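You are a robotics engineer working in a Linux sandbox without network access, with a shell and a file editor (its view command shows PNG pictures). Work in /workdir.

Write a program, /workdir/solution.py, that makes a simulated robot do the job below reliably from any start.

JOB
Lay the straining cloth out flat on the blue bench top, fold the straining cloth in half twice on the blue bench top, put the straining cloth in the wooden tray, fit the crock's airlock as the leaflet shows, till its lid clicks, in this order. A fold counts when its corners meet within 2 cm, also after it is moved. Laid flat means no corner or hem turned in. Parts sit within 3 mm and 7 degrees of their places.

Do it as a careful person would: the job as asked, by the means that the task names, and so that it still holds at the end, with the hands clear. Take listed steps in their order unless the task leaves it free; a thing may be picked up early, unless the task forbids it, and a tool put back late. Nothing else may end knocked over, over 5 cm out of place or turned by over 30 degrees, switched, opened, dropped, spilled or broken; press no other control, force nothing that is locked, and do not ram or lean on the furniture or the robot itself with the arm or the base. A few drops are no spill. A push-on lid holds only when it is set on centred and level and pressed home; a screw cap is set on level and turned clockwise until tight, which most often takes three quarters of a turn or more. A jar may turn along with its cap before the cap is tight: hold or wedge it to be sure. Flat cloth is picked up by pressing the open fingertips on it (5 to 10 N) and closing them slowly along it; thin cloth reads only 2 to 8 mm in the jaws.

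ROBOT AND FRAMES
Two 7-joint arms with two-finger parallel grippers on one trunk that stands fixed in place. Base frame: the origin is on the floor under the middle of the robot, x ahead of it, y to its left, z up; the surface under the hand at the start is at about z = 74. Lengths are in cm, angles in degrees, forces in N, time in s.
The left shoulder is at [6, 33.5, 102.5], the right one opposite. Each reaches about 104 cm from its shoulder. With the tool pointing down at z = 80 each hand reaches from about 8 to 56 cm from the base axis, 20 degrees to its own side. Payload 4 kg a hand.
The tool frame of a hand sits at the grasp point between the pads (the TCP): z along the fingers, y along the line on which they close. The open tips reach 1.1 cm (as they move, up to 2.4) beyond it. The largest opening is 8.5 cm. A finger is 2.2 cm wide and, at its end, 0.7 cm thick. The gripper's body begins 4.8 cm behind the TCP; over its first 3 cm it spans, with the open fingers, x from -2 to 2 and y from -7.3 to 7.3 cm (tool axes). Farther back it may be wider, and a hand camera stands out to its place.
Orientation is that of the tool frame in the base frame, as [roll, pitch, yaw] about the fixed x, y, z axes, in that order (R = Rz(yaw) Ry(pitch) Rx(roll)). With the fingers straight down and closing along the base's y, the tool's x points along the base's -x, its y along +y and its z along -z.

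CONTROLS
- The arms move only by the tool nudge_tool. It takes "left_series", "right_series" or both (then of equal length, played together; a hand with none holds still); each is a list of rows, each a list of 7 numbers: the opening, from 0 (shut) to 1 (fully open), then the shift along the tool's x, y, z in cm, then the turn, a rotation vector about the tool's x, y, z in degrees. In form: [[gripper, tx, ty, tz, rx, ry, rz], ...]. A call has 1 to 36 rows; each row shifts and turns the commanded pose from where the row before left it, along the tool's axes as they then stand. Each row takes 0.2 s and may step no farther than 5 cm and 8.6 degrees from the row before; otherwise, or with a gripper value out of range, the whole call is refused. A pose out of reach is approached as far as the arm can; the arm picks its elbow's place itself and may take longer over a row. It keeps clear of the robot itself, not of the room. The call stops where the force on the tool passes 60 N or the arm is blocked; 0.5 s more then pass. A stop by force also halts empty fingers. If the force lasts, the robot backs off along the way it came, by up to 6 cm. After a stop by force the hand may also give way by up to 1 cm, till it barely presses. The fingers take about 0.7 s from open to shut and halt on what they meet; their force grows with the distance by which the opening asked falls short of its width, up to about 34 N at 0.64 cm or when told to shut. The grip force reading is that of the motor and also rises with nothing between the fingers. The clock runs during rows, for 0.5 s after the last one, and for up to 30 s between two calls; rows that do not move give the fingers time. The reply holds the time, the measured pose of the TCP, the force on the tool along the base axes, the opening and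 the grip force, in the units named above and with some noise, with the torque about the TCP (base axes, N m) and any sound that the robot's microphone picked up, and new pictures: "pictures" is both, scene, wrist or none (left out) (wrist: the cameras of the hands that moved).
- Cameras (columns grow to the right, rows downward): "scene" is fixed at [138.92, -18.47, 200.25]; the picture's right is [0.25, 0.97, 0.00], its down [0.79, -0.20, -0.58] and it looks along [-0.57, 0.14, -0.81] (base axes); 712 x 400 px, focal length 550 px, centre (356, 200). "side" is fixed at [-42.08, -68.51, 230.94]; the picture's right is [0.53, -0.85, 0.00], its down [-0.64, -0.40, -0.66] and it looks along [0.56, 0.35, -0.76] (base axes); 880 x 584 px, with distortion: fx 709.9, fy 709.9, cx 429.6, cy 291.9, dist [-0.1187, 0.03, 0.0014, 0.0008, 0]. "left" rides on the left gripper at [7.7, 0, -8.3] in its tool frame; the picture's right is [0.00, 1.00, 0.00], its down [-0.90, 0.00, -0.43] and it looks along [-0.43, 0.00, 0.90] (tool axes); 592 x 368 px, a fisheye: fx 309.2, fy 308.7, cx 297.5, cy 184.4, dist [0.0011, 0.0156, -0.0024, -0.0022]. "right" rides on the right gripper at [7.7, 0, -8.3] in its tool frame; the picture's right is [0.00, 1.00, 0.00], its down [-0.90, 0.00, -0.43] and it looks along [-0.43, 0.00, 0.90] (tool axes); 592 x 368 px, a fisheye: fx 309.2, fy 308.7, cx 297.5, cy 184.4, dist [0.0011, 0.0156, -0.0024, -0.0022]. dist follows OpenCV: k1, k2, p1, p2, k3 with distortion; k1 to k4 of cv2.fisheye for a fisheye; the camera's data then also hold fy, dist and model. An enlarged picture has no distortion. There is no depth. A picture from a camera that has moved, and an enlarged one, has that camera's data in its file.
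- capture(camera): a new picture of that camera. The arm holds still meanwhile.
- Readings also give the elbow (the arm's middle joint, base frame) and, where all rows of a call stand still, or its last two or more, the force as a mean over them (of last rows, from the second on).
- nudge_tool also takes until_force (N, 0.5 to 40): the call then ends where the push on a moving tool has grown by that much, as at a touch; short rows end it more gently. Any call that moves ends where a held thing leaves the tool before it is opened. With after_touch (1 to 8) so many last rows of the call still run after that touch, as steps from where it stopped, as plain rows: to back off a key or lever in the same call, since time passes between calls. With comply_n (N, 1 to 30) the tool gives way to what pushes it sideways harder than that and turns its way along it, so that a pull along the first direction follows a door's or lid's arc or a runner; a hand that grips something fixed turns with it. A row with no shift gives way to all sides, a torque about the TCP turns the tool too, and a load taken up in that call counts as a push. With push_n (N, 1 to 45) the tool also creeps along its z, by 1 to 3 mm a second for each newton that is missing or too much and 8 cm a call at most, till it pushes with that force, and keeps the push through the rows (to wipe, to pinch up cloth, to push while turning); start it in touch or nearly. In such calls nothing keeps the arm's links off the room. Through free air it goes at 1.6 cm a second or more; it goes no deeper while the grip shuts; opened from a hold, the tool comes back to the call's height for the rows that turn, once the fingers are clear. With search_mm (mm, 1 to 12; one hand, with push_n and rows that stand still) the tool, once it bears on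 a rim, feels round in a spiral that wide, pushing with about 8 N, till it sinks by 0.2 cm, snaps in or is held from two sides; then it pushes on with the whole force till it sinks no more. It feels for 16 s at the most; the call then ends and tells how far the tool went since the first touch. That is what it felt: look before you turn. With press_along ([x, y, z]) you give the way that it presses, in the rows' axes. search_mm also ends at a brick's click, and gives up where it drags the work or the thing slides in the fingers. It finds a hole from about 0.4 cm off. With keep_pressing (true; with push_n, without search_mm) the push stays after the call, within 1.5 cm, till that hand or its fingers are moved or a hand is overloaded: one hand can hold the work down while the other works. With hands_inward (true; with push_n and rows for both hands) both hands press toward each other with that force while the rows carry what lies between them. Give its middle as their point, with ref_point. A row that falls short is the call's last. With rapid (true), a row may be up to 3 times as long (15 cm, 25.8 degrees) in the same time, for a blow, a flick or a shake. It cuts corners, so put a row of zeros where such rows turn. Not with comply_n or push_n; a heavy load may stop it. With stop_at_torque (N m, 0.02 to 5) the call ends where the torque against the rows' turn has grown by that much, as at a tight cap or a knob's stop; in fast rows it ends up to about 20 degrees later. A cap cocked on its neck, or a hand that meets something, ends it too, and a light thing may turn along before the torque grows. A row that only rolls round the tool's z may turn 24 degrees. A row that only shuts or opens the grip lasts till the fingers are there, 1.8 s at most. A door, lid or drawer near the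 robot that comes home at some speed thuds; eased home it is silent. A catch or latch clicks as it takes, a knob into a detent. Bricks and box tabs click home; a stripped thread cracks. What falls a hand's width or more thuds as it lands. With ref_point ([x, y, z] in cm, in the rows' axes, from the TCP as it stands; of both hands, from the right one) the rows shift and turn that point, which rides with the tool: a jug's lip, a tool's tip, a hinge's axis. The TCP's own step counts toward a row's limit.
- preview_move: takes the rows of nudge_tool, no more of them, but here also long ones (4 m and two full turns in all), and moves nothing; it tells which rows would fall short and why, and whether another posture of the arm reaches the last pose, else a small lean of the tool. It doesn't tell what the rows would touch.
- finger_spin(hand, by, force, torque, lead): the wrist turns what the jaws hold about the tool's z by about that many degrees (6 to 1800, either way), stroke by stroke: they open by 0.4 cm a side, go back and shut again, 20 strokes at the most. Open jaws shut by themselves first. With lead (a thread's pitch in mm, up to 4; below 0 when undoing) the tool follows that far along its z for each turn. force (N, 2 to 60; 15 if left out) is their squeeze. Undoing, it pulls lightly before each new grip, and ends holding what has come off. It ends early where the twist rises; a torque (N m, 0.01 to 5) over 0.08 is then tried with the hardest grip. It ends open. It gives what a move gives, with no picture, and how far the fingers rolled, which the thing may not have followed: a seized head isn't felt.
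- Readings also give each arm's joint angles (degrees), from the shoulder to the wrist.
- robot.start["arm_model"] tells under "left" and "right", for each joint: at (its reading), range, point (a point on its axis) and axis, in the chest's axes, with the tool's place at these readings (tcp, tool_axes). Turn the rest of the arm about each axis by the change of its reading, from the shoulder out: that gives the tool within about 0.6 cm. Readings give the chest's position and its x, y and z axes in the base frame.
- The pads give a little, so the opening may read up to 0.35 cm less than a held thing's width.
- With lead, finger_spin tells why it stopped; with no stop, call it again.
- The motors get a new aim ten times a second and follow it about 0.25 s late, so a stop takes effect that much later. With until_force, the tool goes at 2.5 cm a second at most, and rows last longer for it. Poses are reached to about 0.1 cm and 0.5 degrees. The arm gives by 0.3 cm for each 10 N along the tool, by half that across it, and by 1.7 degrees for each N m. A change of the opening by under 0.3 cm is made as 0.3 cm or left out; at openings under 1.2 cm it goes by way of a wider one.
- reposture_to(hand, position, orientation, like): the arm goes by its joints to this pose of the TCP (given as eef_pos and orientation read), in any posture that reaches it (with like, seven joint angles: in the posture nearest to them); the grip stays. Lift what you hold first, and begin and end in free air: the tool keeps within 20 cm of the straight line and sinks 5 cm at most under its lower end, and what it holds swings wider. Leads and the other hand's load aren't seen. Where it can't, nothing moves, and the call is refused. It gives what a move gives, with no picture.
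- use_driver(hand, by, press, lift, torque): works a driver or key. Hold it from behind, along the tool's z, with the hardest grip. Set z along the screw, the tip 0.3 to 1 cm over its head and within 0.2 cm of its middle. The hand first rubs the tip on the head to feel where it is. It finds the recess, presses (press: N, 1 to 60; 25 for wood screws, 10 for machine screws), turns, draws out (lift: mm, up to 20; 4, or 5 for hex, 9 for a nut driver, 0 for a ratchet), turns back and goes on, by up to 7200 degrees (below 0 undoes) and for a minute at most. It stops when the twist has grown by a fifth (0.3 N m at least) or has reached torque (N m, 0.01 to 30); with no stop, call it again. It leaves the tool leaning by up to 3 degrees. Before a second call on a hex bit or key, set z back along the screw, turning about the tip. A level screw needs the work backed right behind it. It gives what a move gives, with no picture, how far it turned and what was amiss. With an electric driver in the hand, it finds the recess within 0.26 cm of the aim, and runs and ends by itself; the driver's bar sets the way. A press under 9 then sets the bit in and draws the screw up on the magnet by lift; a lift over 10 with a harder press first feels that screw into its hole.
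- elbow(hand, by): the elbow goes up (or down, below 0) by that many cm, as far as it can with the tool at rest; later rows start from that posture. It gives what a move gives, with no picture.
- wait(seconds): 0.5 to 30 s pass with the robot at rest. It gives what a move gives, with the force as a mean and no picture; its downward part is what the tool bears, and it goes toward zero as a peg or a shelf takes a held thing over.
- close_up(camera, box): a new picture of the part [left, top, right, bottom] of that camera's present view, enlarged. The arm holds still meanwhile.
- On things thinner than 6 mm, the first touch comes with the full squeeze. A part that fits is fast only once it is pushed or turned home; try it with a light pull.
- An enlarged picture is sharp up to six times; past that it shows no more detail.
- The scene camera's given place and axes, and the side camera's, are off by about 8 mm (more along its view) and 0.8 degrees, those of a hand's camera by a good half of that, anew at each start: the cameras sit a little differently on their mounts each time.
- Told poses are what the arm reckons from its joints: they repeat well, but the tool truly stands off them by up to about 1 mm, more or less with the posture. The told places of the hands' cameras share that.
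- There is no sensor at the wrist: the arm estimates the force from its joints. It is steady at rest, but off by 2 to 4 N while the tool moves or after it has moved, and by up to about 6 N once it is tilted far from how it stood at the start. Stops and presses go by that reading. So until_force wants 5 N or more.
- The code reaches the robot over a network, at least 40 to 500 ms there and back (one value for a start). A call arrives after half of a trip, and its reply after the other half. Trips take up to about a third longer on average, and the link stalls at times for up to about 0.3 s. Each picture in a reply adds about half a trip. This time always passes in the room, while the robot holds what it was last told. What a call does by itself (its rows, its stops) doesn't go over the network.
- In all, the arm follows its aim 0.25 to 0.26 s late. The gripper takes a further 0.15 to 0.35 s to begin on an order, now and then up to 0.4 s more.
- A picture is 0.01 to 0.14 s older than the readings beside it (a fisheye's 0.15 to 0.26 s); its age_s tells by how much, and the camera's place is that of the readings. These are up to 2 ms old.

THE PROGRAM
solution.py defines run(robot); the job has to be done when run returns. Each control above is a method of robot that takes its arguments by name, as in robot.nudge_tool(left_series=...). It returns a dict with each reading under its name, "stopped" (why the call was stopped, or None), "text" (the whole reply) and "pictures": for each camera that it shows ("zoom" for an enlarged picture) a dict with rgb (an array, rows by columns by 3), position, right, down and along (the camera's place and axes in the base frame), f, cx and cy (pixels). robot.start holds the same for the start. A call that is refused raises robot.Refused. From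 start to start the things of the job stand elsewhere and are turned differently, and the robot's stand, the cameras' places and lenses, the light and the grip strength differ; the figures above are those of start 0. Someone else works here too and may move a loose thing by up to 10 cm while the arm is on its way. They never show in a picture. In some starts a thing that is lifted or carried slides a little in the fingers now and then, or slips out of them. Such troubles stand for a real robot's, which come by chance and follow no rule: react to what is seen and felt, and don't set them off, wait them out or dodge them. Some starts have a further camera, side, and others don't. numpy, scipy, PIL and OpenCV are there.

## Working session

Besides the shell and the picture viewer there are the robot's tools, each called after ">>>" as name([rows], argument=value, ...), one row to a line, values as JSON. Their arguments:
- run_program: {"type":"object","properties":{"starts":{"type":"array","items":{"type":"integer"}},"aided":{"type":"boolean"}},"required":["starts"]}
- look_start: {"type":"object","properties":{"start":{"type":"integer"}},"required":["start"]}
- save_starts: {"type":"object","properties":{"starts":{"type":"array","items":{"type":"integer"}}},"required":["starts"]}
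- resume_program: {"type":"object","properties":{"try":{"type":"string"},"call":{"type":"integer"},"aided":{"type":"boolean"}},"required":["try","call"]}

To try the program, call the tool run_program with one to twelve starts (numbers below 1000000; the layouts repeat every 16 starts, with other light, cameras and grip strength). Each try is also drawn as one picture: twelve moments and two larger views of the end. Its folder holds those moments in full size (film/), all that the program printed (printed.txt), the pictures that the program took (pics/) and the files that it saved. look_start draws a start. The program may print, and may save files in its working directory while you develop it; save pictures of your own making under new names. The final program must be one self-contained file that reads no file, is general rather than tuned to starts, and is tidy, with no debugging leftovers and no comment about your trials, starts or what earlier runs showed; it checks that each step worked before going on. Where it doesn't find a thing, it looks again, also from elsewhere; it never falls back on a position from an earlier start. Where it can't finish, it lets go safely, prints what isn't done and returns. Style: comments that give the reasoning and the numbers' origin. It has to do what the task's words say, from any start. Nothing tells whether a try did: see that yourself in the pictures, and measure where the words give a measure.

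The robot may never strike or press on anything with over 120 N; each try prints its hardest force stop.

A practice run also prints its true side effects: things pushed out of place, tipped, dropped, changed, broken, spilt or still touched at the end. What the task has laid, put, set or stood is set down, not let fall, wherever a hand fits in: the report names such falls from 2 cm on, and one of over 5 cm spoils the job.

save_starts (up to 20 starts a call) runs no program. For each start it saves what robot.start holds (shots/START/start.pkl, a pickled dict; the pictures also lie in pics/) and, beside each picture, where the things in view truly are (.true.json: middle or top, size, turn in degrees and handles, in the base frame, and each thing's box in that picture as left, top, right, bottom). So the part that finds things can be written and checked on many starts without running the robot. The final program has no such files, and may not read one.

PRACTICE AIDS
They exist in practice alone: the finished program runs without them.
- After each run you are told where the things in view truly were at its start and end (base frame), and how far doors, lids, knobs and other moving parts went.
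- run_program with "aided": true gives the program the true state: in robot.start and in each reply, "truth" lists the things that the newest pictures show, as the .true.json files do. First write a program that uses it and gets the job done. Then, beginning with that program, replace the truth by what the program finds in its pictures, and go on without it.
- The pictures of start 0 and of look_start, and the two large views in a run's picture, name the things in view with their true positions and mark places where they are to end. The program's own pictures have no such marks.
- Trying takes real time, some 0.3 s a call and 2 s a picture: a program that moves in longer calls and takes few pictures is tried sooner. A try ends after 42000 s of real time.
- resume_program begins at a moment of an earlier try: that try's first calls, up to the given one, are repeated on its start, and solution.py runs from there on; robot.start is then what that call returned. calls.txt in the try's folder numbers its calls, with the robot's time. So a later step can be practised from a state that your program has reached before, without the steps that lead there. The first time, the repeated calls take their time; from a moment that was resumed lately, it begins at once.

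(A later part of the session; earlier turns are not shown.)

```bash
cd /workdir; cat src/a_geom.py; cat src/f_cloth_see.py
```

```text
"""Lay the straining cloth flat, fold it twice, put it in the tray, then fit the crock's airlock.

Everything is found with the two hand cameras. Lengths are in cm, angles in degrees, forces in N, all in the
base frame. "Near" and "far" are as the robot sees them.
"""
import math
from collections import namedtuple

import cv2
import numpy as np
from scipy import ndimage as ndi
from scipy.cluster.hierarchy import fcluster, linkage
from scipy.optimize import least_squares, minimize
from scipy.spatial.transform import Rotation as Rot

HANDS = ('left', 'right')
SIDE = {'left': 1, 'right': -1}
AHEAD, LEFT, UP = np.eye(3)

# From the robot's description.
TOP = 74.0                              # the bench top
OPEN = 8.5                              # largest opening
TIP = 2.4                               # shut fingertips beyond the tool point
FINGER_HALF, FINGER_THICK = 1.1, 0.7
CAMERA = np.array([7.7, 0, -8.3])       # hand camera in the tool frame
CAMERA_TILT = 25.5                      # its axis against the fingers
# From the arm model: the wrist lies 31 cm behind the tool point, and the elbow's range keeps it between 24 and
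# 73.5 cm from the shoulder. A few cm are kept in hand at either end.
WRIST, NEAREST, FARTHEST = 31.0, 29.0, 69.0
UPPER_ARM, FOREARM = 42.0, 31.4


class Trouble(Exception):
    """A step did not do what it should."""


# ------------------------------------------------------------------------------------------------ geometry

def unit(v):
    v = np.asarray(v, float)
    return v / (np.linalg.norm(v) + 1e-9)


def distance(a, b):
    return np.linalg.norm(np.asarray(a) - np.asarray(b), axis=-1)


def heading(angle):
    return np.array([math.cos(math.radians(angle)), math.sin(math.radians(angle))])


def angle_of(v):
    return math.degrees(math.atan2(v[1], v[0]))


def wrap(angle, period=360):
    return (angle + period / 2) % period - period / 2


def across(v):
    """v turned a quarter to the left."""
    return np.array([-v[1], v[0]])


def turned(axis, angle):
    return Rot.from_rotvec(unit(axis) * angle, degrees=True).as_matrix()


def spun(points, angle):
    return np.asarray(points) @ turned(UP, angle)[:2, :2].T


def angle_between(R0, R1):
    return math.degrees(Rot.from_matrix(R0.T @ R1).magnitude())


def grid(reach, step):
    """Offsets that fill a square."""
    line = np.arange(-reach, reach + step / 2, step)
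    return np.stack(np.meshgrid(line, line), -1).reshape(-1, 2)


# ---------------------------------------------------------------------------------------------- hand poses

# A waypoint: tool point, tool axes, opening and least number of rows. None keeps what there is.
Way = namedtuple('Way', 'p R gap rows', defaults=(None, None, None, 1))


def shoulder(hand):
    return np.array([6, 33.5 * SIDE[hand], 102.5])


def downward(azimuth=0.0, lean=0.0):
    """Fingers down, the camera toward the azimuth, and the fingers leaning that way too."""
    return turned(UP, azimuth) @ turned(LEFT, -lean) @ np.diag([1.0, -1, -1])


def sideways(hand, dip, roll=0.0, toe=0.0):
    """Fingers toward the other hand, dip below level and toe toward the far side.

    At roll 0 the pads face up and down and the camera is on the far side; rolling to -180 takes it round
    underneath, the way that the edge of a cloth turns as it is folded away from the robot.
    """
    s = SIDE[hand]
    return turned(UP, s * toe) @ turned(AHEAD, s * (dip - 90)) @ downward(-s * roll)


def swing_and_roll(hand, R):
    """R as a swing of the fingers from straight down and a roll about them, which follows the last joint."""
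    axis = np.cross(-UP, R[:, 2])
    swing = unit(axis) * math.degrees(math.atan2(np.linalg.norm(axis), -R[2, 2]))
    azimuth = angle_of(Rot.from_rotvec(-swing, degrees=True).apply(R[:, 0]))
    return np.r_[swing, wrap(-SIDE[hand] * azimuth + 22) - 22]


def from_swing_and_roll(hand, turn):
    return Rot.from_rotvec(turn[:3], degrees=True).as_matrix() @ downward(-SIDE[hand] * turn[3])


def tip_length(gap):
    """The fingers move on a linkage: 2.4 cm beyond the tool point when shut, 1.1 when open."""
    return np.interp(gap, [0, 2.6, 4.24, 6.45, OPEN], [TIP, 2.38, 2.22, 1.79, 1.09])


def tip_at(tip, R, gap=None, rows=1):
    """The waypoint at which the fingers, when shut, end at tip."""
    return Way(np.asarray(tip, float) - TIP * R[:, 2], R, gap, rows)


def above(xy, height, R, gap=0.0):
    """The waypoint with the middle of the fingertips over xy and their lowest edge so high over the bench."""
    lowest = FINGER_HALF * abs(R[2, 0]) + (gap / 2 + FINGER_THICK) * abs(R[2, 1])
    return Way(np.r_[xy, TOP + height + lowest] - tip_length(gap) * R[:, 2], R, gap)


def touching(xy, height, R, gap=0.0):
    """As above, but with that end of leaning fingertips over xy which touches first."""
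    return above(xy + R[:2, 0] * FINGER_HALF * np.clip(R[2, 0] / 0.1, -1, 1), height, R, gap)


def arm_at(hand, way):
    """From the shoulder to the wrist, and how far the upper arm leans from upright with the elbow at its highest."""
    reach = way.p - WRIST * way.R[:, 2] - shoulder(hand)
    span = np.linalg.norm(reach)
    return reach, math.acos(reach[2] / span) - math.acos(min(1, (UPPER_ARM ** 2 + span ** 2 - FOREARM ** 2)
                                                             / (2 * UPPER_ARM * span)))


def elbow_at(hand, way):
    """From the shoulder to the elbow at its highest, and from there to the wrist."""
    reach, lean = arm_at(hand, way)
    upper = UPPER_ARM * (unit(reach * (1, 1, 0)) * math.sin(lean) + UP * math.cos(lean))
    return upper, reach - upper


def strain(hand, way):
    """By about how many cm the arm would have to stretch or fold too far, or bring the wrist in too near.

    The upper arm has to lean forward by 8 degrees: where it stands upright, the shoulder's joints line up and swing.
    """
    reach, lean = arm_at(hand, way)
    span = np.linalg.norm(reach)
    return max(0.0, span - FARTHEST, NEAREST - span, (math.radians(8) - lean) * UPPER_ARM)


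def wrist_at(hand, way):
    """How far the wrist is bent and rolled. Its limits are 117 and 175 degrees."""
    x, y, z = unit(elbow_at(hand, way)[1]) @ way.R
    return math.degrees(math.acos(z)), abs(angle_of((x, y)))


def cramp(hand, way):
    """By how many degrees the wrist comes too near to its limits, or to being straight, where it flips."""
    bend, roll = wrist_at(hand, way)
    return max(0, bend - 100, 18 - bend) + max(0, roll - 140) * min(1, bend / 40)


def dipped(hand, pose, dip):
    """pose(dip), or with the fingers as much steeper as the wrist needs."""
    return min((pose(dip + more) for more in range(0, 31, 3)), key=lambda way: max(110, wrist_at(hand, way)[0]))


def eased(hand, way):
    """The waypoint, moved level toward the shoulder or away from it as far as the arm needs."""
    inward = unit((shoulder(hand) - way.p + WRIST * way.R[:, 2]) * (1, 1, 0))
    return min((way._replace(p=way.p + inward * k) for k in sorted(range(-10, 25), key=abs)),
               key=lambda each: strain(hand, each))


def within_reach(hand, tip, R, toward=None):
    """R, with the fingers leaned away from the shoulder, or in a given direction, as little as reaches tip."""
    axis = np.cross(np.asarray(tip) - shoulder(hand) if toward is None else toward, UP)
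    for lean in range(0, 57, 2):
        leaned = turned(axis, lean) @ R
        if distance(tip - (TIP + WRIST) * leaned[:, 2], shoulder(hand)) < FARTHEST:
            break
    return leaned


def hand_balls(way):
    """Centres and radii of balls that cover fingers, linkage, body, wrist and cameras."""
    gap = way.gap or 0.0
    tip = tip_length(gap)
    finger = [(gap / 2 + 0.3, tip - 0.8, 1.1), (gap / 2 + 0.6, tip - 2.5, 1.3), (gap / 2 + 1.3, tip - 4.5, 1.7),
              (3.6 + gap * 0.2, -5.0, 2.0), (3.6 + gap * 0.2, -7.0, 2.1)]
    balls = np.array([(0, s * y, z, r) for s in (1, -1) for y, z, r in finger]
                     + [(0, 0, -9, 4.0), (0, 0, -13, 4.5), (0, 0, -18, 4.7), (0, 0, -24, 4.7), (0, 0, -30, 5.0),
                        (8.2, 0, -9.0, 2.6), (5.5, 2.5, -15.5, 2.6), (5.5, -2.5, -15.5, 2.6)])
    return way.p + balls[:, :3] @ way.R.T, balls[:, 3]


def clearance(way, posts):
    """Least gap between a hand and upright cylinders (x, y, radius, top)."""
    centres, radii = hand_balls(way)
    least = 99.0
    for x, y, radius, top in posts:
        beside, over = distance(centres[:, :2], (x, y)) - radius, centres[:, 2] - top
        gaps = np.where((beside > 0) & (over > 0), np.hypot(beside, over), np.maximum(beside, over))
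        least = min(least, (gaps - radii).min())
    return least


def arm_balls(hand, way):
    """Those of the hand, and more along the arm: 5 cm, and the 1.5 cm by which the robot keeps clear of itself."""
    (centres, radii), (upper, fore), steps = hand_balls(way), elbow_at(hand, way), np.linspace(0.2, 1, 6)[:, None]
    return np.r_[centres, shoulder(hand) + np.r_[upper * steps, upper + fore * steps[:-1]]], np.r_[radii, [6.5] * 11]


def arms_apart(left, right):
    """Least gap between the arms, each given by its balls."""
    return (distance(left[0][:, None], right[0][None]) - left[1][:, None] - right[1][None]).min()


# ------------------------------------------------------------------------------------------ seeing the cloth

WIDTH, LENGTH = 34.4, 39.0              # along the hems and between them
STRIPE = 3.9                            # from a hem to the middle of its pair of stripes
WHOLE = [(LENGTH, WIDTH), (WIDTH, LENGTH)]

# Corners go near left, near right, far right, far left. size is (depth, width), as it should be. The tips are
# where the cloth comes nearest to the corners, the gaps how near, and spill how far it sticks out of the rectangle.
Outline = namedtuple('Outline', 'corners angle size tips gaps spill')


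def sides_of(outline):
    """Lengths of the near, right, far and left side."""
    return distance(outline.corners, np.roll(outline.corners, -1, 0))


def cloth_mask(plan, allowed):
    """The largest patch of cream with red stripes, out to the sharpest edge round it."""
    allowed = allowed & plan.seen
    stripes = plan.coloured((30, 70), 0.3) & allowed
    burnt = plan.rgb[..., :2].min(2) > 243              # in a bright picture the cream turns white
    pale = (plan.warm > 0.05) & (plan.strength < 0.42) & (abs(plan.red) < 0.16) & (plan.light > -0.7) | burnt
    patches = plan.morph(pale & allowed | stripes, cv2.MORPH_CLOSE, 0.3)
    patches = plan.morph(patches, cv2.MORPH_OPEN, 0.4)          # without the joints of the floor
    core = largest(plan.morph(ndi.binary_fill_holes(patches), cv2.MORPH_OPEN, 1.0))
    if (core & pale).sum() < 50 * plan.density ** 2:
        return None
    # Glare turns the blue top grey, so only what is nearly as warm as the cloth, or clearly blue, is sure.
    cream, zone = np.percentile(plan.warm[core & pale], 60), plan.morph(core, cv2.MORPH_DILATE, 1.6)
    markers = np.zeros(core.shape, np.int32)
    wood = plan.morph(plan.coloured((5, 28), 0.45), cv2.MORPH_OPEN, 0.5)
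    markers[(plan.warm < cream - 0.28) | wood | ~allowed | ~zone] = 1
    sure = pale & (plan.warm > cream - 0.09) | burnt | stripes
    markers[plan.morph(sure & patches & zone, cv2.MORPH_ERODE, 0.1)] = 2
    grown = cv2.watershed(np.ascontiguousarray(plan.rgb), markers) == 2
    return ndi.binary_fill_holes(largest(plan.morph(grown, cv2.MORPH_OPEN, 0.2)))


def corner_near(picture, guess, *sides):
    """The place near guess from which two edges of the cloth run along sides. Where none shows, guess itself."""
    plan, places, steps = Plan(picture, guess, 7, TOP + 0.2), guess + grid(2.5, 0.1), []
    cream = np.clip((plan.warm + 0.28) / 0.5, 0, 1)     # 0 on the blue top
    for along, inward in (sides, sides[::-1]):
        line = places[:, None] + np.outer(np.arange(0.3, 2.8, 0.3), along)
        step = plan.at(cream, line + 0.2 * inward) - plan.at(cream, line - 0.2 * inward)
        steps.append((step * plan.at(plan.seen, line)).mean(1))
    best = np.argmax(sum(steps))
    return places[best] if min(step[best] for step in steps) > 0.2 else guess


class Cloth:
    """The cloth as one picture shows it."""

    def __init__(self, plan, mask):
        self.plan, self.mask = plan, mask
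        self.open = mask.sum() / plan.density ** 2 / (WIDTH * LENGTH)
        self.centre = plan.points[mask].mean(0)
        self.rim = plan.rim(mask)
        red = plan.coloured((30, 70), 0.3) & plan.morph(mask, cv2.MORPH_ERODE, 0.2)
        self.stripes = plan.points[::2, ::2][red[::2, ::2]]

    def outline(self, sizes):
        """The rectangle of one of the sizes that most of the rim and the stripes agree with.

        The far side counts for less: it is the one that was held last, and may be turned in.
        """
        line, best = np.arange(-60, 60, 0.1), None

        def tally(places, blur):
            return ndi.gaussian_filter1d(np.histogram(places, np.r_[line, 60])[0].astype(float), blur * 10)

        for angle in np.arange(-45, 45, 0.5):
            rim, stripes = (spun(points - self.centre, -angle) for points in (self.rim, self.stripes))
            rims, reds = [tally(each, 0.4) for each in rim.T], [tally(each, 0.9) for each in stripes.T]
            for size in sizes:
                score, middle = 0, []
                for span, edges, red, trust in zip(size, rims, reds, (0.5, 1)):
                    def at(values, offset):
                        return np.interp(line + offset, line, values)

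                    below = np.cumsum(edges)
                    outside = at(below, -span / 2 - 1) + below[-1] - at(below, span / 2 + 1)
                    votes = at(edges, -span / 2) + trust * at(edges, span / 2) - 0.08 * outside
                    if span == LENGTH:
                        votes += at(red, STRIPE - span / 2) + at(red, span / 2 - STRIPE)
                    score += votes.max()
                    middle.append(line[votes.argmax()] + 0.05)
                if best is None or score > best[0]:
                    best = (score, angle, np.array(size), np.array(middle))
        _, angle, size, middle = best
        rim = spun(self.rim - self.centre, -angle) - middle
        corners = np.array([self.corner(size / 2 - rim * signs, size) * -signs + size / 2 * signs
                            for signs in np.array([(-1, 1), (-1, -1), (1, -1), (1, 1)])])
        corners = self.centre + spun(corners + middle, angle)
        tips = self.rim[distance(self.rim[:, None], corners).argmin(0)]
        return Outline(corners, angle, size, tips, distance(tips, corners), (abs(rim) - size / 2).max())

    def front(self, depth):
        """An outline from the near side alone, which holds even where another side is turned in."""
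        def straight_part(angle):
            x = spun(self.rim, -angle)[:, 0]
            lines = x.min() + np.arange(0, 3, 0.1)
            votes = np.exp(-((x[:, None] - lines) / 0.5) ** 2).sum(0)
            return votes.max(), angle, lines[votes.argmax()]

        _, angle, line = max(map(straight_part, np.arange(-30, 30, 0.5)))
        x, y = spun(self.rim, -angle).T
        strip, near = y[abs(x - line - 1.75) < 1.25], []
        for end, inward in ((strip.max(), -1), (strip.min(), 1)):
            beside = x[(abs(y - end - 4 * inward) < 2) & (x < line + 2.5)]
            near.append((np.median(beside) if len(beside) else line, end))
        corners = spun(np.r_[near, np.array(near[::-1]) + (depth, 0)], angle)
        tips = self.rim[distance(self.rim[:, None], corners).argmin(0)]
        return Outline(corners, angle, np.array([depth, np.ptp(strip)]), tips, distance(tips, corners), 0.0)

    @staticmethod
    def corner(rim, size):
        """Where the two sides meet, with the rim given from the rectangle's corner inward. Cloth shears a little."""
        corner = np.zeros(2)
        for axis in (0, 1):
            along, off = rim[:, 1 - axis], rim[:, axis]
            near = (along > 2.5) & (along < min(14, size[1 - axis] - 2.5)) & (abs(off) < 2)
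            if near.sum() > 70:
                line = np.polyfit(along[near], off[near], 1)
                if abs(line[0]) < 0.15 and np.std(off[near] - np.polyval(line, along[near])) < 0.2:
                    corner[axis] = line[1]
        return corner

    def hem_ends(self):
        """Both ends of the longest run of stripes that shows, left one first, with the way it runs there."""
        if len(self.stripes) < 20:
            return None
        tree = linkage(self.stripes, 'single')
        runs = fcluster(tree, max(4.5, tree[-1, 2] - 0.01), 'distance')     # two hems at most; folds hide a few cm
        found = []
        for run in set(runs):
            points = self.stripes[runs == run]
            apart = distance(points[:, None], points[None])
            ends = [(points[apart[end] < 2.5].mean(0), unit(points[end] - points[apart[end] < 6].mean(0)))
                    for end in np.unravel_index(apart.argmax(), apart.shape)]
            found.append((apart.max(), sorted(ends, key=lambda end: -end[0][1])))
        length, ends = max(found, key=lambda each: each[0])
        return ends if length > 10 else None
```

```bash
cd /workdir; cat src/i_airlock.py
```

```text
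# ---------------------------------------------------------------------------------------------- the airlock

# In the leaflet's order. Sizes as measured in the pictures: edges are the circles that show (radius, depth under
# the top), and with less support than sure they are something else's. grip is how far under the top the fingertips
# go. A part's foot meets its seat at the height entry. From there it is lowered by sink, has found the hole if it
# goes by engaged, and is pushed until its top is at home. Fingertips that press it are straddle apart.
Part = namedtuple('Part', 'edges sure height grip seat entry sink engaged home push straddle')
NECK = Part([(1.89, 0), (1.465, 0)], 0.6, *[None] * 6, NECK_TOP, 0, None)
RING = Part([(2.8, 0), (2.1, 0), (2.8, 1.0)], 0.56, 1.1, 1.0, NECK, NECK_TOP, 2.3, 1.6, 87.9, 0, None)
BUNG = Part([(1.8, 0), (0.51, 0.08), (1.8, 1.2)], 0.7, 2.8, 1.25, NECK, NECK_TOP, 1.7, 0.3, 90.4, 30, 1.6)
CUP = Part([(1.69, 0), (1.39, 0), (1.69, 4.2)], 0.58, 6.4, 3.0, BUNG, 90.4, 2.3, 1.2, 94.6, 28, 2.4)
FLOAT = Part([(0.945, 0), (0.945, 4.0)], 0.62, 4.0, 1.2, CUP, 95.2, 2.9, 2.0, 95.6, 0, None)
LID = Part([(2.09, 0), (2.09, 2.2)], 0.6, 2.2, 1.8, CUP, 94.6, 0.75, 0.2, 96.2, 40, 0)
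PARTS = {'ring': RING, 'bung': BUNG, 'cup': CUP, 'float': FLOAT, 'lid': LID}

WAISTS = {'bung': (1.2, 1.45), 'cup': (4.2, 0.55)}      # how far under the top they narrow, and to what radius
UNDERSIDES = {'bung': (1.3, 1.4, 1.5), 'float': (0.6, 0.68), 'lid': (1.65, 1.72, 1.8)}      # radii that show there

AZIMUTHS = range(-105, 106, 15)         # what the last joint allows all over the bench

# A part in the left hand: the middle of its top and its axis in the tool frame, and the tool's axes for fitting it.
Hold = namedtuple('Hold', 'top axis R')


def width_of(part):
    return 2 * part.edges[0][0]


def gripping(part, top, R):
    """The waypoint that has an upright part in the middle of the pads, 1.3 cm behind their tips."""
    way = above(top[:2] + 1.3 * R[:2, 2], top[2] - part.grip - TOP, R, width_of(part))
    return way._replace(gap=width_of(part) + 1.6)


def lying(plan, name):
    """The middle of a part on its side and the way from its foot to its top, by matching its shadow picture.

    Of the float and the lid, which end is which doesn't show.
    """
    part, own = PARTS[name], coloured_like(plan, name)
    if part is CUP:
        own &= ~coloured_like(plan, 'float')
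    wide, narrow = WAISTS.get(name, (part.height, 0))
    size = 5 * plan.density
    offsets, best = np.stack(np.mgrid[-size:size + 1, -size:size + 1], -1) / plan.density, None
    for angle in range(0, 360, 4):
        along, aside = np.moveaxis(spun(offsets, -angle), -1, 0)
        radius = np.where(along > part.height / 2 - wide, width_of(part) / 2, narrow)
        shape = (abs(along) < part.height / 2) & (abs(aside) < radius)
        score = cv2.filter2D(own * np.float32(2) - 1, -1, np.float32(shape / shape.sum()),
                             borderType=cv2.BORDER_CONSTANT)
        if best is None or score.max() > best[0]:
            best = (score.max(), plan.points.reshape(-1, 2)[score.argmax()], heading(angle))
    return (np.r_[best[1], plan.z], np.r_[best[2], 0]) if best[0] > 0.5 else None


def upside_down(picture, centre, name):
    """Whether the circle shows that only the part's underside has."""
    support = max((find_round(picture, centre, [(radius, 0)], 0.15).support for radius in UNDERSIDES.get(name, [])),
                  default=0)
    print('UNDER', name, support)  #DEV
    return support > 0.55


class Airlock:
    """The left hand fits the parts one by one, looking at part and seat in the same picture pose."""

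    def __init__(self, site):
        self.site, self.arms, self.eyes = site, site.arms, site.eyes
        self.fitted, self.taken_from, self.picture = [], None, None

    def go(self, ways, step=4.8, within=0.6):
        self.arms.go({'left': ways}, step, within)

    def play(self, ways, step=4.8, **options):
        return self.arms.play({'left': ways}, step, **options)

    def over(self, way, z):
        """The waypoint straight over this one, leaning away from the shoulder if arm or wrist need it."""
        tip = np.r_[(way.p + TIP * way.R[:, 2])[:2], z]
        R, axis = within_reach('left', tip, way.R), np.cross(tip - shoulder('left'), UP)
        return min((tip_at(tip, turned(axis, lean) @ R, way.gap) for lean in (0, 10, 20, 30)),
                   key=lambda each: cramp('left', each) + 3 * strain('left', each))

    def locate(self, guess, edges, reach, rise=0.0, **how):
        """A round top near guess. Its height is taken as guessed, unless its size in the picture says otherwise."""
        self.picture = self.eyes.enlarged('left', guess, edges[0][0] + reach + 0.6 * (edges[-1][1] + rise) + 0.5)
        circle = find_round(self.picture, guess, edges, reach, **how)
        if rise:
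            free = find_round(self.picture, guess, edges, reach, rise, **how)
            if abs(free.centre[2] - guess[2]) > 0.3 and free.support > circle.support + 0.05:
                circle = free
        note_round(guess, circle, free if rise else None)  #DEV
        return circle

    def awkwardness(self, way, name):
        """Rises where the arm is strained or the hand comes within 1.5 cm of a thing, the wall or the leaflet."""
        bench, things = self.site.bench, self.site.things
        posts = posts_of({other: xy for other, xy in things.items() if other != name})
        posts += [(*self.site.tray.centre, 0.7 * TRAY_SIDE, TRAY_TOP), (*Arms.REST['right'].p[:2], 12, 140)]
        centres, radii = hand_balls(way)
        x, y, z = centres.T
        room = (np.minimum(bench.left + 2 - y, bench.edge + LEAFLET - x + (z - TOP) / 2) - radii).min()
        if way.p[2] < NECK_TOP:
            room = min(room, clearance(way, posts + [(*things['crock'], 2.1, LID.home)]))
        return 3 * strain('left', way) + 0.15 * cramp('left', way) + 2 * max(0, 1.5 - room)

    def fitting_axes(self, name, lean):
        """Cost and tool axes of the best way to come at the crock with the fingers leaning so."""
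        part, options = PARTS[name], []
        top = np.r_[self.site.things['crock'], part.entry + part.height + 2]
        for azimuth in AZIMUTHS:
            way = gripping(part, top, downward(azimuth, lean))
            look = self.looking(part, Hold(way.R.T @ (top - way.p), None, way.R))
            options.append((self.awkwardness(way, name) + self.awkwardness(look, name) + 0.004 * abs(azimuth), way.R))
        return min(options, key=lambda option: option[0])

    def come_over(self, way):
        here = Way(self.arms.p['left'], self.arms.R['left'])
        self.go([self.arms.raised('left', 84), self.over(here, 99) if here.p[2] < 101 else None, self.over(way, 99)])
        self.arms.lift_elbow('left', 40)
        self.go([way._replace(p=way.p + 9 * UP), Way()])

    def reach_standing(self, name):
        """Come over a part and look. Returns the grip's waypoint and the hold, if the part stands on one end."""
        part, options = PARTS[name], []
        top = np.r_[self.site.things[name], TOP + part.height]
        for lean in range(0, 41, 5):
            cost, fitting = self.fitting_axes(name, lean)
            for azimuth in AZIMUTHS:
                way = gripping(part, top, downward(azimuth, lean))
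                options.append((cost + self.awkwardness(way, name) + 3 * strain('left', way._replace(p=way.p + 9 * UP))
                                + 0.03 * abs(lean - 10) + 0.003 * angle_between(way.R, fitting), way, fitting))
        _, way, fitting = min(options, key=lambda option: option[0])
        self.come_over(way)
        circle = self.locate(top, part.edges, 1.6)
        if circle.support < part.sure:
            return None
        way = gripping(part, circle.centre, way.R)
        return way, Hold(way.R.T @ (circle.centre - way.p), way.R.T @ UP, fitting)

    def find_lying(self, name):
        middle = np.r_[self.site.things[name], TOP + width_of(PARTS[name]) / 2]
        self.eyes.aim({'left': self.eyes.viewpoint('left', np.r_[middle[:2] - (2, 0), 104])})
        found = lying(Plan(self.eyes.enlarged('left', middle, 8), middle, 8, middle[2]), name)
        if found is None:
            raise Trouble('the %s is not where it was seen' % name)
        return found

    def lying_cup_grip(self, middle, axis):
        """Fingers that lean toward a lying cup's stem can stand it up over the crock. Returns cost, grip and hold."""
        top, options = middle + axis * CUP.height / 2, []
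        for lean in range(20, 51, 5):
            cost, fitting = self.fitting_axes('cup', 90 - lean)
            R = downward(angle_of(axis), -lean)
            way = Way(top - 1.8 * axis - 0.1 * UP - 1.6 * R[:, 2], R, width_of(CUP) + 1.6)
            cost += self.awkwardness(way, 'cup') + 0.02 * abs(lean - 40) + max(0, abs(angle_of(axis)) - 105)
            options.append((cost, way, Hold(R.T @ (top - way.p), R.T @ axis, fitting)))
        return min(options, key=lambda option: option[0])

    def easy_place(self, name, lean, azimuths=AZIMUTHS):
        """The free spot, and the azimuth, at which the hand is most at ease with the fingers leaning so."""
        edge, right, left = self.site.bench
        posts = posts_of({other: xy for other, xy in self.site.things.items() if other != name})
        spots = [xy for xy in grid(15, 5) + (edge + 22, (left + right) / 2 + 15)
                 if min(distance(xy, post[:2]) - post[2] for post in posts) > 5.5]
        return min(((xy, azimuth) for xy in spots for azimuth in azimuths),
                   key=lambda place: 0.005 * abs(place[1]) + sum(
                       self.awkwardness(above(place[0], 0.3, downward(place[1], each), 5), name) for each in (0, lean)))

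    def shift_part(self, name, middle, axis, R0, xy, R1):
        """Take a part across its body with the tool's axes R0, set it down at xy with R1. Returns middle and axis."""
        part, new_axis = PARTS[name], R1 @ R0.T @ axis
        new_middle = np.r_[xy, TOP + (part.height if abs(new_axis[2]) > 0.5 else width_of(part)) / 2]
        ends = ((middle, R0), (new_middle, R1))
        # The fingertips go as far past the middle as the bench lets them, before and after.
        beyond = min(1, *((place[2] - TOP - 0.25 - FINGER_HALF * abs(R[2, 0])) / -R[2, 2] for place, R in ends))
        take, put = (Way(place + (beyond - tip_length(width_of(part))) * R[:, 2], R, width_of(part) + 1.6)
                     for place, R in ends)
        self.come_over(take)
        self.grip(name, take)
        self.come_over(put._replace(gap=None))
        self.go([Way(put.p + 0.7 * UP)], 2.5, 0.3)
        self.play([Way(put.p - 0.1 * UP)], 0.25, until_force=6)
        self.taken_from = None
        self.play([Way(gap=put.gap), Way(), self.arms.shifted('left', 4 * UP)], 1.5)
        self.site.things[name] = xy
        return new_middle, new_axis

    def put_right(self, name, middle, axis):
        """Take a fallen part from above to where there is room, and there turn it up by a quarter.

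        The cup stands badly on its stem, so it is only laid ready for the fingers. Returns the new axis.
        """
        firsts = AZIMUTHS if axis[2] < -0.5 else [a for a in (angle_of(axis), angle_of(-axis)) if abs(a) <= 105]
        first, lean = min(((first, lean) for first in firsts for lean in (0, -15, 15, 30)), key=lambda how: (
            self.awkwardness(above(middle[:2], 0.3, downward(*how), 5), name) + 0.02 * abs(how[1])))
        leans = (-40, 50) if heading(first) @ axis[:2] > 0 else (50, -40)       # toward the foot, in both cases
        if name == 'cup' and leans[0] > 0:
            xy, azimuth = self.easy_place(name, 0, (-105, 105))
        else:
            xy, azimuth = self.easy_place(name, leans[0])
        middle, axis = self.shift_part(name, middle, axis, downward(first, lean), xy, downward(azimuth, lean))
        if name != 'cup':
            if abs(axis[2]) < 0.5:                      # it may have rolled
                middle, seen = self.find_lying(name)
                axis = seen * np.sign(seen @ axis)
                azimuth += wrap(angle_of(axis) - azimuth, 180)
            xy, second = self.easy_place(name, leans[1])
            axis = self.shift_part(name, middle, axis, downward(azimuth, leans[0]), xy, downward(second, leans[1]))[1]
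        self.arms.rest(['left'])
        return axis

    def reach(self, name, may_have_fallen):
        """Returns the grip's waypoint and the hold. A part that has fallen over is first put right."""
        laid = UP
        for _ in range(6 if name in self.site.things else 0):
            found = laid[2] > 0.5 and self.reach_standing(name)
            if found:
                middle, axis = found[0].p + found[0].R @ found[1].top, -UP
                if not (may_have_fallen and upside_down(self.picture, middle, name)):
                    return found
                middle[2] -= PARTS[name].height / 2
            else:
                middle, axis = self.find_lying(name)
                if name == 'cup':
                    cost, way, hold = self.lying_cup_grip(middle, axis)
                    if cost < 4:
                        self.come_over(way)
                        return way, hold
                elif axis @ laid < -0.5:
                    axis = -axis
            laid, may_have_fallen = self.put_right(name, middle, axis), True
        raise Trouble('the %s is not to be had' % name)

    def holds(self, part):
        """The pads and the rubber give, so a grip reads up to 0.45 cm under the part's width."""
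        return -0.6 < self.arms.gap('left') - width_of(part) < 0.3 and self.arms.opening['left'] < width_of(part)

    def grip(self, name, way):
        part = PARTS[name]
        self.go([way._replace(p=way.p + (part.grip + 1) * UP)], 2.5, 0.3)
        if not self.play([way], 0.5, until_force=12):
            self.play([Way(gap=width_of(part) + 0.5), Way(gap=width_of(part) - 0.8), Way(rows=2)])
        if not self.holds(part):
            raise Trouble('the fingers missed the %s' % name)
        self.taken_from = way

    def pick(self, name, may_have_fallen):
        way, hold = self.reach(name, may_have_fallen)
        self.grip(name, way)
        shift = way.R.T @ (way.p - self.arms.pose('left').p)
        return hold._replace(top=(hold.top + shift) * (1, 0, 1))    # the jaws centre it

    def looking(self, part, hold):
        """The pose with the part 2.5 cm higher than its seat and so far back that it doesn't hide it."""
        camera, top = hold.R @ CAMERA, hold.R @ hold.top
        ahead = unit(np.cross(UP, hold.R[:, 1]))
        rim = top + ahead * width_of(part) / 2 - camera
        shadow = (rim * (1 + (part.height + 2.5) / -rim[2]) + camera - top) @ ahead
        back = max(5, shadow + 2.5)
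        return Way(np.r_[self.site.things['crock'], part.entry + part.height + 2.5] - ahead * back - top, hold.R)

    def sight(self, name, hold):
        """Returns the hold as the camera sees it, and the middle of the seat."""
        part = PARTS[name]
        for _ in range(2):
            self.go([self.looking(part, hold), Way()], 3.5, 0.4)
            if not self.holds(part):
                raise Trouble('the %s slipped out' % name)
            p, R = self.arms.pose('left')[:2]
            edges = np.array(part.edges) * (0.97 if part is BUNG else 1, 1)         # rubber shrinks in the grip
            held = self.locate(p + R @ hold.top, edges, 0.8, 1.2, axis=R @ hold.axis, tilt=9 * (part is CUP),
                               squeezed=R[:, 1] * (part is BUNG))
            if held.support > part.sure - 0.13:         # the fingers hide some of it
                tilted = held.axis @ R @ hold.axis < math.cos(math.radians(1.5))    # less is the picture's noise
                hold = hold._replace(top=R.T @ (held.centre - p), axis=R.T @ held.axis if tilted else hold.axis)
            seat = self.locate(np.r_[self.site.things['crock'], part.seat.home], part.seat.edges, 1.5)
            if seat.support > part.seat.sure:
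                self.site.things['crock'] = seat.centre[:2]
                return hold, seat.centre[:2]
            self.site.see_things(self.fitted + [name], None)
        raise Trouble('the seat of the %s is not to be seen' % name)

    def insert(self, name, hold):
        """Lower the part until it touches. If that is on the rim, look again and try a little to the side."""
        part, arms = PARTS[name], self.arms
        for aside in ((0, 0), (0, 0), (0.15, 0), (-0.15, 0), (0, 0.15), (0, -0.15)):
            hold, seat = self.sight(name, hold)
            R = Rot.align_vectors([UP], [hold.R @ hold.axis])[0].as_matrix() @ hold.R
            foot = hold.top - part.height * hold.axis

            def foot_now():
                p, axes = arms.pose('left')[:2]
                return p + axes @ foot

            self.go([Way(np.r_[seat, part.entry + z] - R @ foot, R) for z in (2.5, 0.7)] + [Way()], 2, 0.3)
            error = np.r_[seat + aside, part.entry + 0.7] - foot_now()      # the arm's own, about 1 mm
            self.play([arms.shifted('left', error - UP * z) for z in (0, 0.7 + part.sink)], 0.25, until_force=6)
            print('sunk', name, np.round(part.entry - foot_now()[2], 2), np.round(error, 2))  #DEV
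            if not self.holds(part):
                raise Trouble('the %s slipped out' % name)
            if part.entry - foot_now()[2] > part.engaged:
                return hold
            self.play([Way(np.r_[arms.p['left'][:2], self.looking(part, hold).p[2]])], 1.5)
        raise Trouble('the %s does not go in' % name)

    def push(self, force):
        """Push straight down and ease off. Returns whether something clicked."""
        self.play([Way(rows=10)], push_n=force, press_along=(-self.arms.R['left'][2]).tolist())
        heard = any(sound in self.arms.last['text'] for sound in ('snap', 'click'))
        self.play([Way(self.arms.pose('left').p)])
        return heard

    def seat_home(self, name, hold):
        """Push the part home, let go and look. What still stands proud is pressed with the fingertips."""
        part, arms = PARTS[name], self.arms
        clicked = part.push and self.push(part.push)
        self.taken_from = None
        self.play([Way(gap=width_of(part) + 1.3), Way(), arms.shifted('left', 2 * UP - 2 * arms.R['left'][:, 2])], 1.5)
        for attempt in range(3):
            look = self.looking(part, hold)
            self.go([arms.raised('left', look.p[2]), look._replace(gap=width_of(part) + 2), Way()], 3)
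            xy = self.site.things['crock']
            top = self.locate(np.r_[xy, part.home], [edge for edge in part.edges if edge[1] < 3], 0.8, 1.5)
            if top.support < part.sure:
                raise Trouble('the %s is not on the crock' % name)
            if top.centre[2] < part.home + 0.3 and (clicked or attempt or part is not LID):
                return
            if part.push:
                R = within_reach('left', top.centre, downward(angle_of(np.cross(UP, hold.R[:, 1])), 10))
                self.go([touching(top.centre[:2], top.centre[2] - TOP + z, R, part.straddle) for z in (5, 1.2)], 3, 0.3)
                clicked = self.push(40)
                self.play([arms.shifted('left', 4 * UP)])
        raise Trouble('the %s is not home' % name)

    def put_back(self, part):
        """Set a part that is still in the hand down where it was, and open."""
        arms, way = self.arms, self.taken_from
        if way and self.holds(part):
            self.play([arms.raised('left', 106), self.over(way, 102)._replace(gap=None), Way(way.p + 2 * UP, way.R)], 3)
            self.play([Way(way.p)], 0.5, until_force=8)
        self.taken_from = None
        self.play([Way(gap=width_of(part) + 1.6), Way(), arms.shifted('left', 5 * UP)], 2)

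    def fit(self, name):
        part, arms = PARTS[name], self.arms
        for attempt in range(4):
            try:
                if arms.flipped('left'):
                    self.play([arms.raised('left', 108)])       # well over the airlock, as the hand may sink
                    arms.rest(['left'])
                if attempt or not self.fitted:
                    self.site.see_things(self.fitted)
                hold = self.pick(name, attempt > 0)
                look, here = self.looking(part, hold), Way(arms.p['left'], arms.R['left'])
                self.go([arms.shifted('left', 3 * UP), self.over(here, look.p[2] - 1),
                         look._replace(p=look.p + 1.5 * UP)], 3.5)
                arms.lift_elbow('left', 40)
                self.seat_home(name, self.insert(name, hold))
                self.fitted.append(name)
                self.site.things.pop(name, None)
                return
            except Trouble as trouble:
                print('Fitting the airlock:', trouble)
                self.put_back(part)
        raise Trouble('the %s could not be fitted' % name)
```

```bash
cd /workdir; ls runs/029_start63 | head -20; head -c 1500 runs/029_start63/calls.txt; ls runs/029_start63/pics | head; grep -ho "g[0-9.]*/[0-9]* " runs/029_*/log.txt runs/022_*/log.txt | wc -l; for f in runs/029_*/log.txt runs/022_*/log.txt; do grep -h "go_warily\|fold<\|draw_by_faces\|pinch_pass" $f | grep -o "g[0-9.]*/[0-9]*" ; done | sed 's/g//; s/\/.*//' | sort -n | awk '{a[NR]=$1} END{for(i=0;i<=20;i++) printf "%s ", a[int(1+(NR-1)*i/20)]; print ""}'
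```

```text
c019.jpg
c032.jpg
c041.jpg
c068.jpg
c075.jpg
c101.jpg
c110.jpg
c136.jpg
c150.jpg
c166.jpg
c173.jpg
c200.jpg
c217.jpg
c224.jpg
c251.jpg
c267.jpg
c276.jpg
c303.jpg
c312.jpg
c348.jpg
1 3.2 s nudge_tool
2 3.3 s capture
3 3.4 s capture
4 6.6 s nudge_tool
5 6.7 s capture
6 6.8 s capture
7 11.1 s nudge_tool
8 11.2 s close_up
9 15.0 s nudge_tool
10 15.1 s capture
11 17.7 s nudge_tool
12 19.7 s nudge_tool
13 21.2 s nudge_tool
14 25.6 s nudge_tool
15 27.3 s nudge_tool
16 29.7 s nudge_tool
17 29.8 s capture
18 33.2 s nudge_tool
19 33.3 s close_up
20 37.8 s nudge_tool
21 38.9 s nudge_tool
22 39.9 s nudge_tool
23 43.3 s nudge_tool
24 44.6 s nudge_tool
25 48.0 s nudge_tool
26 50.4 s nudge_tool
27 50.4 s capture
28 53.6 s nudge_tool
29 58.6 s nudge_tool
30 60.6 s nudge_tool
31 64.5 s nudge_tool
32 64.6 s close_up
33 69.5 s nudge_tool
34 70.8 s nudge_tool
35 74.4 s nudge_tool
36 76.1 s nudge_tool
37 76.2 s capture
38 80.2 s nudge_tool
39 81.0 s nudge_tool
40 81.7 s nudge_tool
41 81.8 s close_up
42 85.5 s nudge_tool
43 87.3 s elbow
44 89.0 s nudge_tool
45 90.7 s elbow
46 92.3 s nudge_tool
47 93.8 s nudge_tool
48 95.4 s nudge_tool
49 96.6 s nudge_tool
50 97.4 s nudge_tool
51 98.1 s nudge_tool
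52 102.3 s nudge_tool
53 102.5 s close_up
54 104.2 s nudge_tool
55 105.8 s nudge_tool
56 107.3 s nudge_tool
57 108.9 s nudge_tool
58 110.5 s nudge_tool
59 112.7 s nudge_tool
60 112.7 s close_up
61 119.0 s nudge_tool
62 119.0 s close_up
63 122.8 s nudge_tool
64 122.9 s close_up
65 124.2 s nudge_tool
66 129.7 s nudge_tool
67 132.9 s nudge_tool
68 133.0 s close_up
69 138.3 s nudge_tool
70 139.7 s nudge_tool
71 141.9 s nudge_tool
72 143.7 s nudge_tool
73 143.8 s capture
74 147.8 s nudg000_left.json
000_left.png
000_right.json
000_right.png
000_scene.json
000_scene.png
000_side.json
000_side.png
002_left.json
002_left.png
11227
0.00 0.15 0.15 0.16 0.17 0.19 0.21 0.24 0.24 0.27 0.32 0.39 0.44 0.68 2.04 4.99 5.04 6.47 6.51 6.52 6.53 
```

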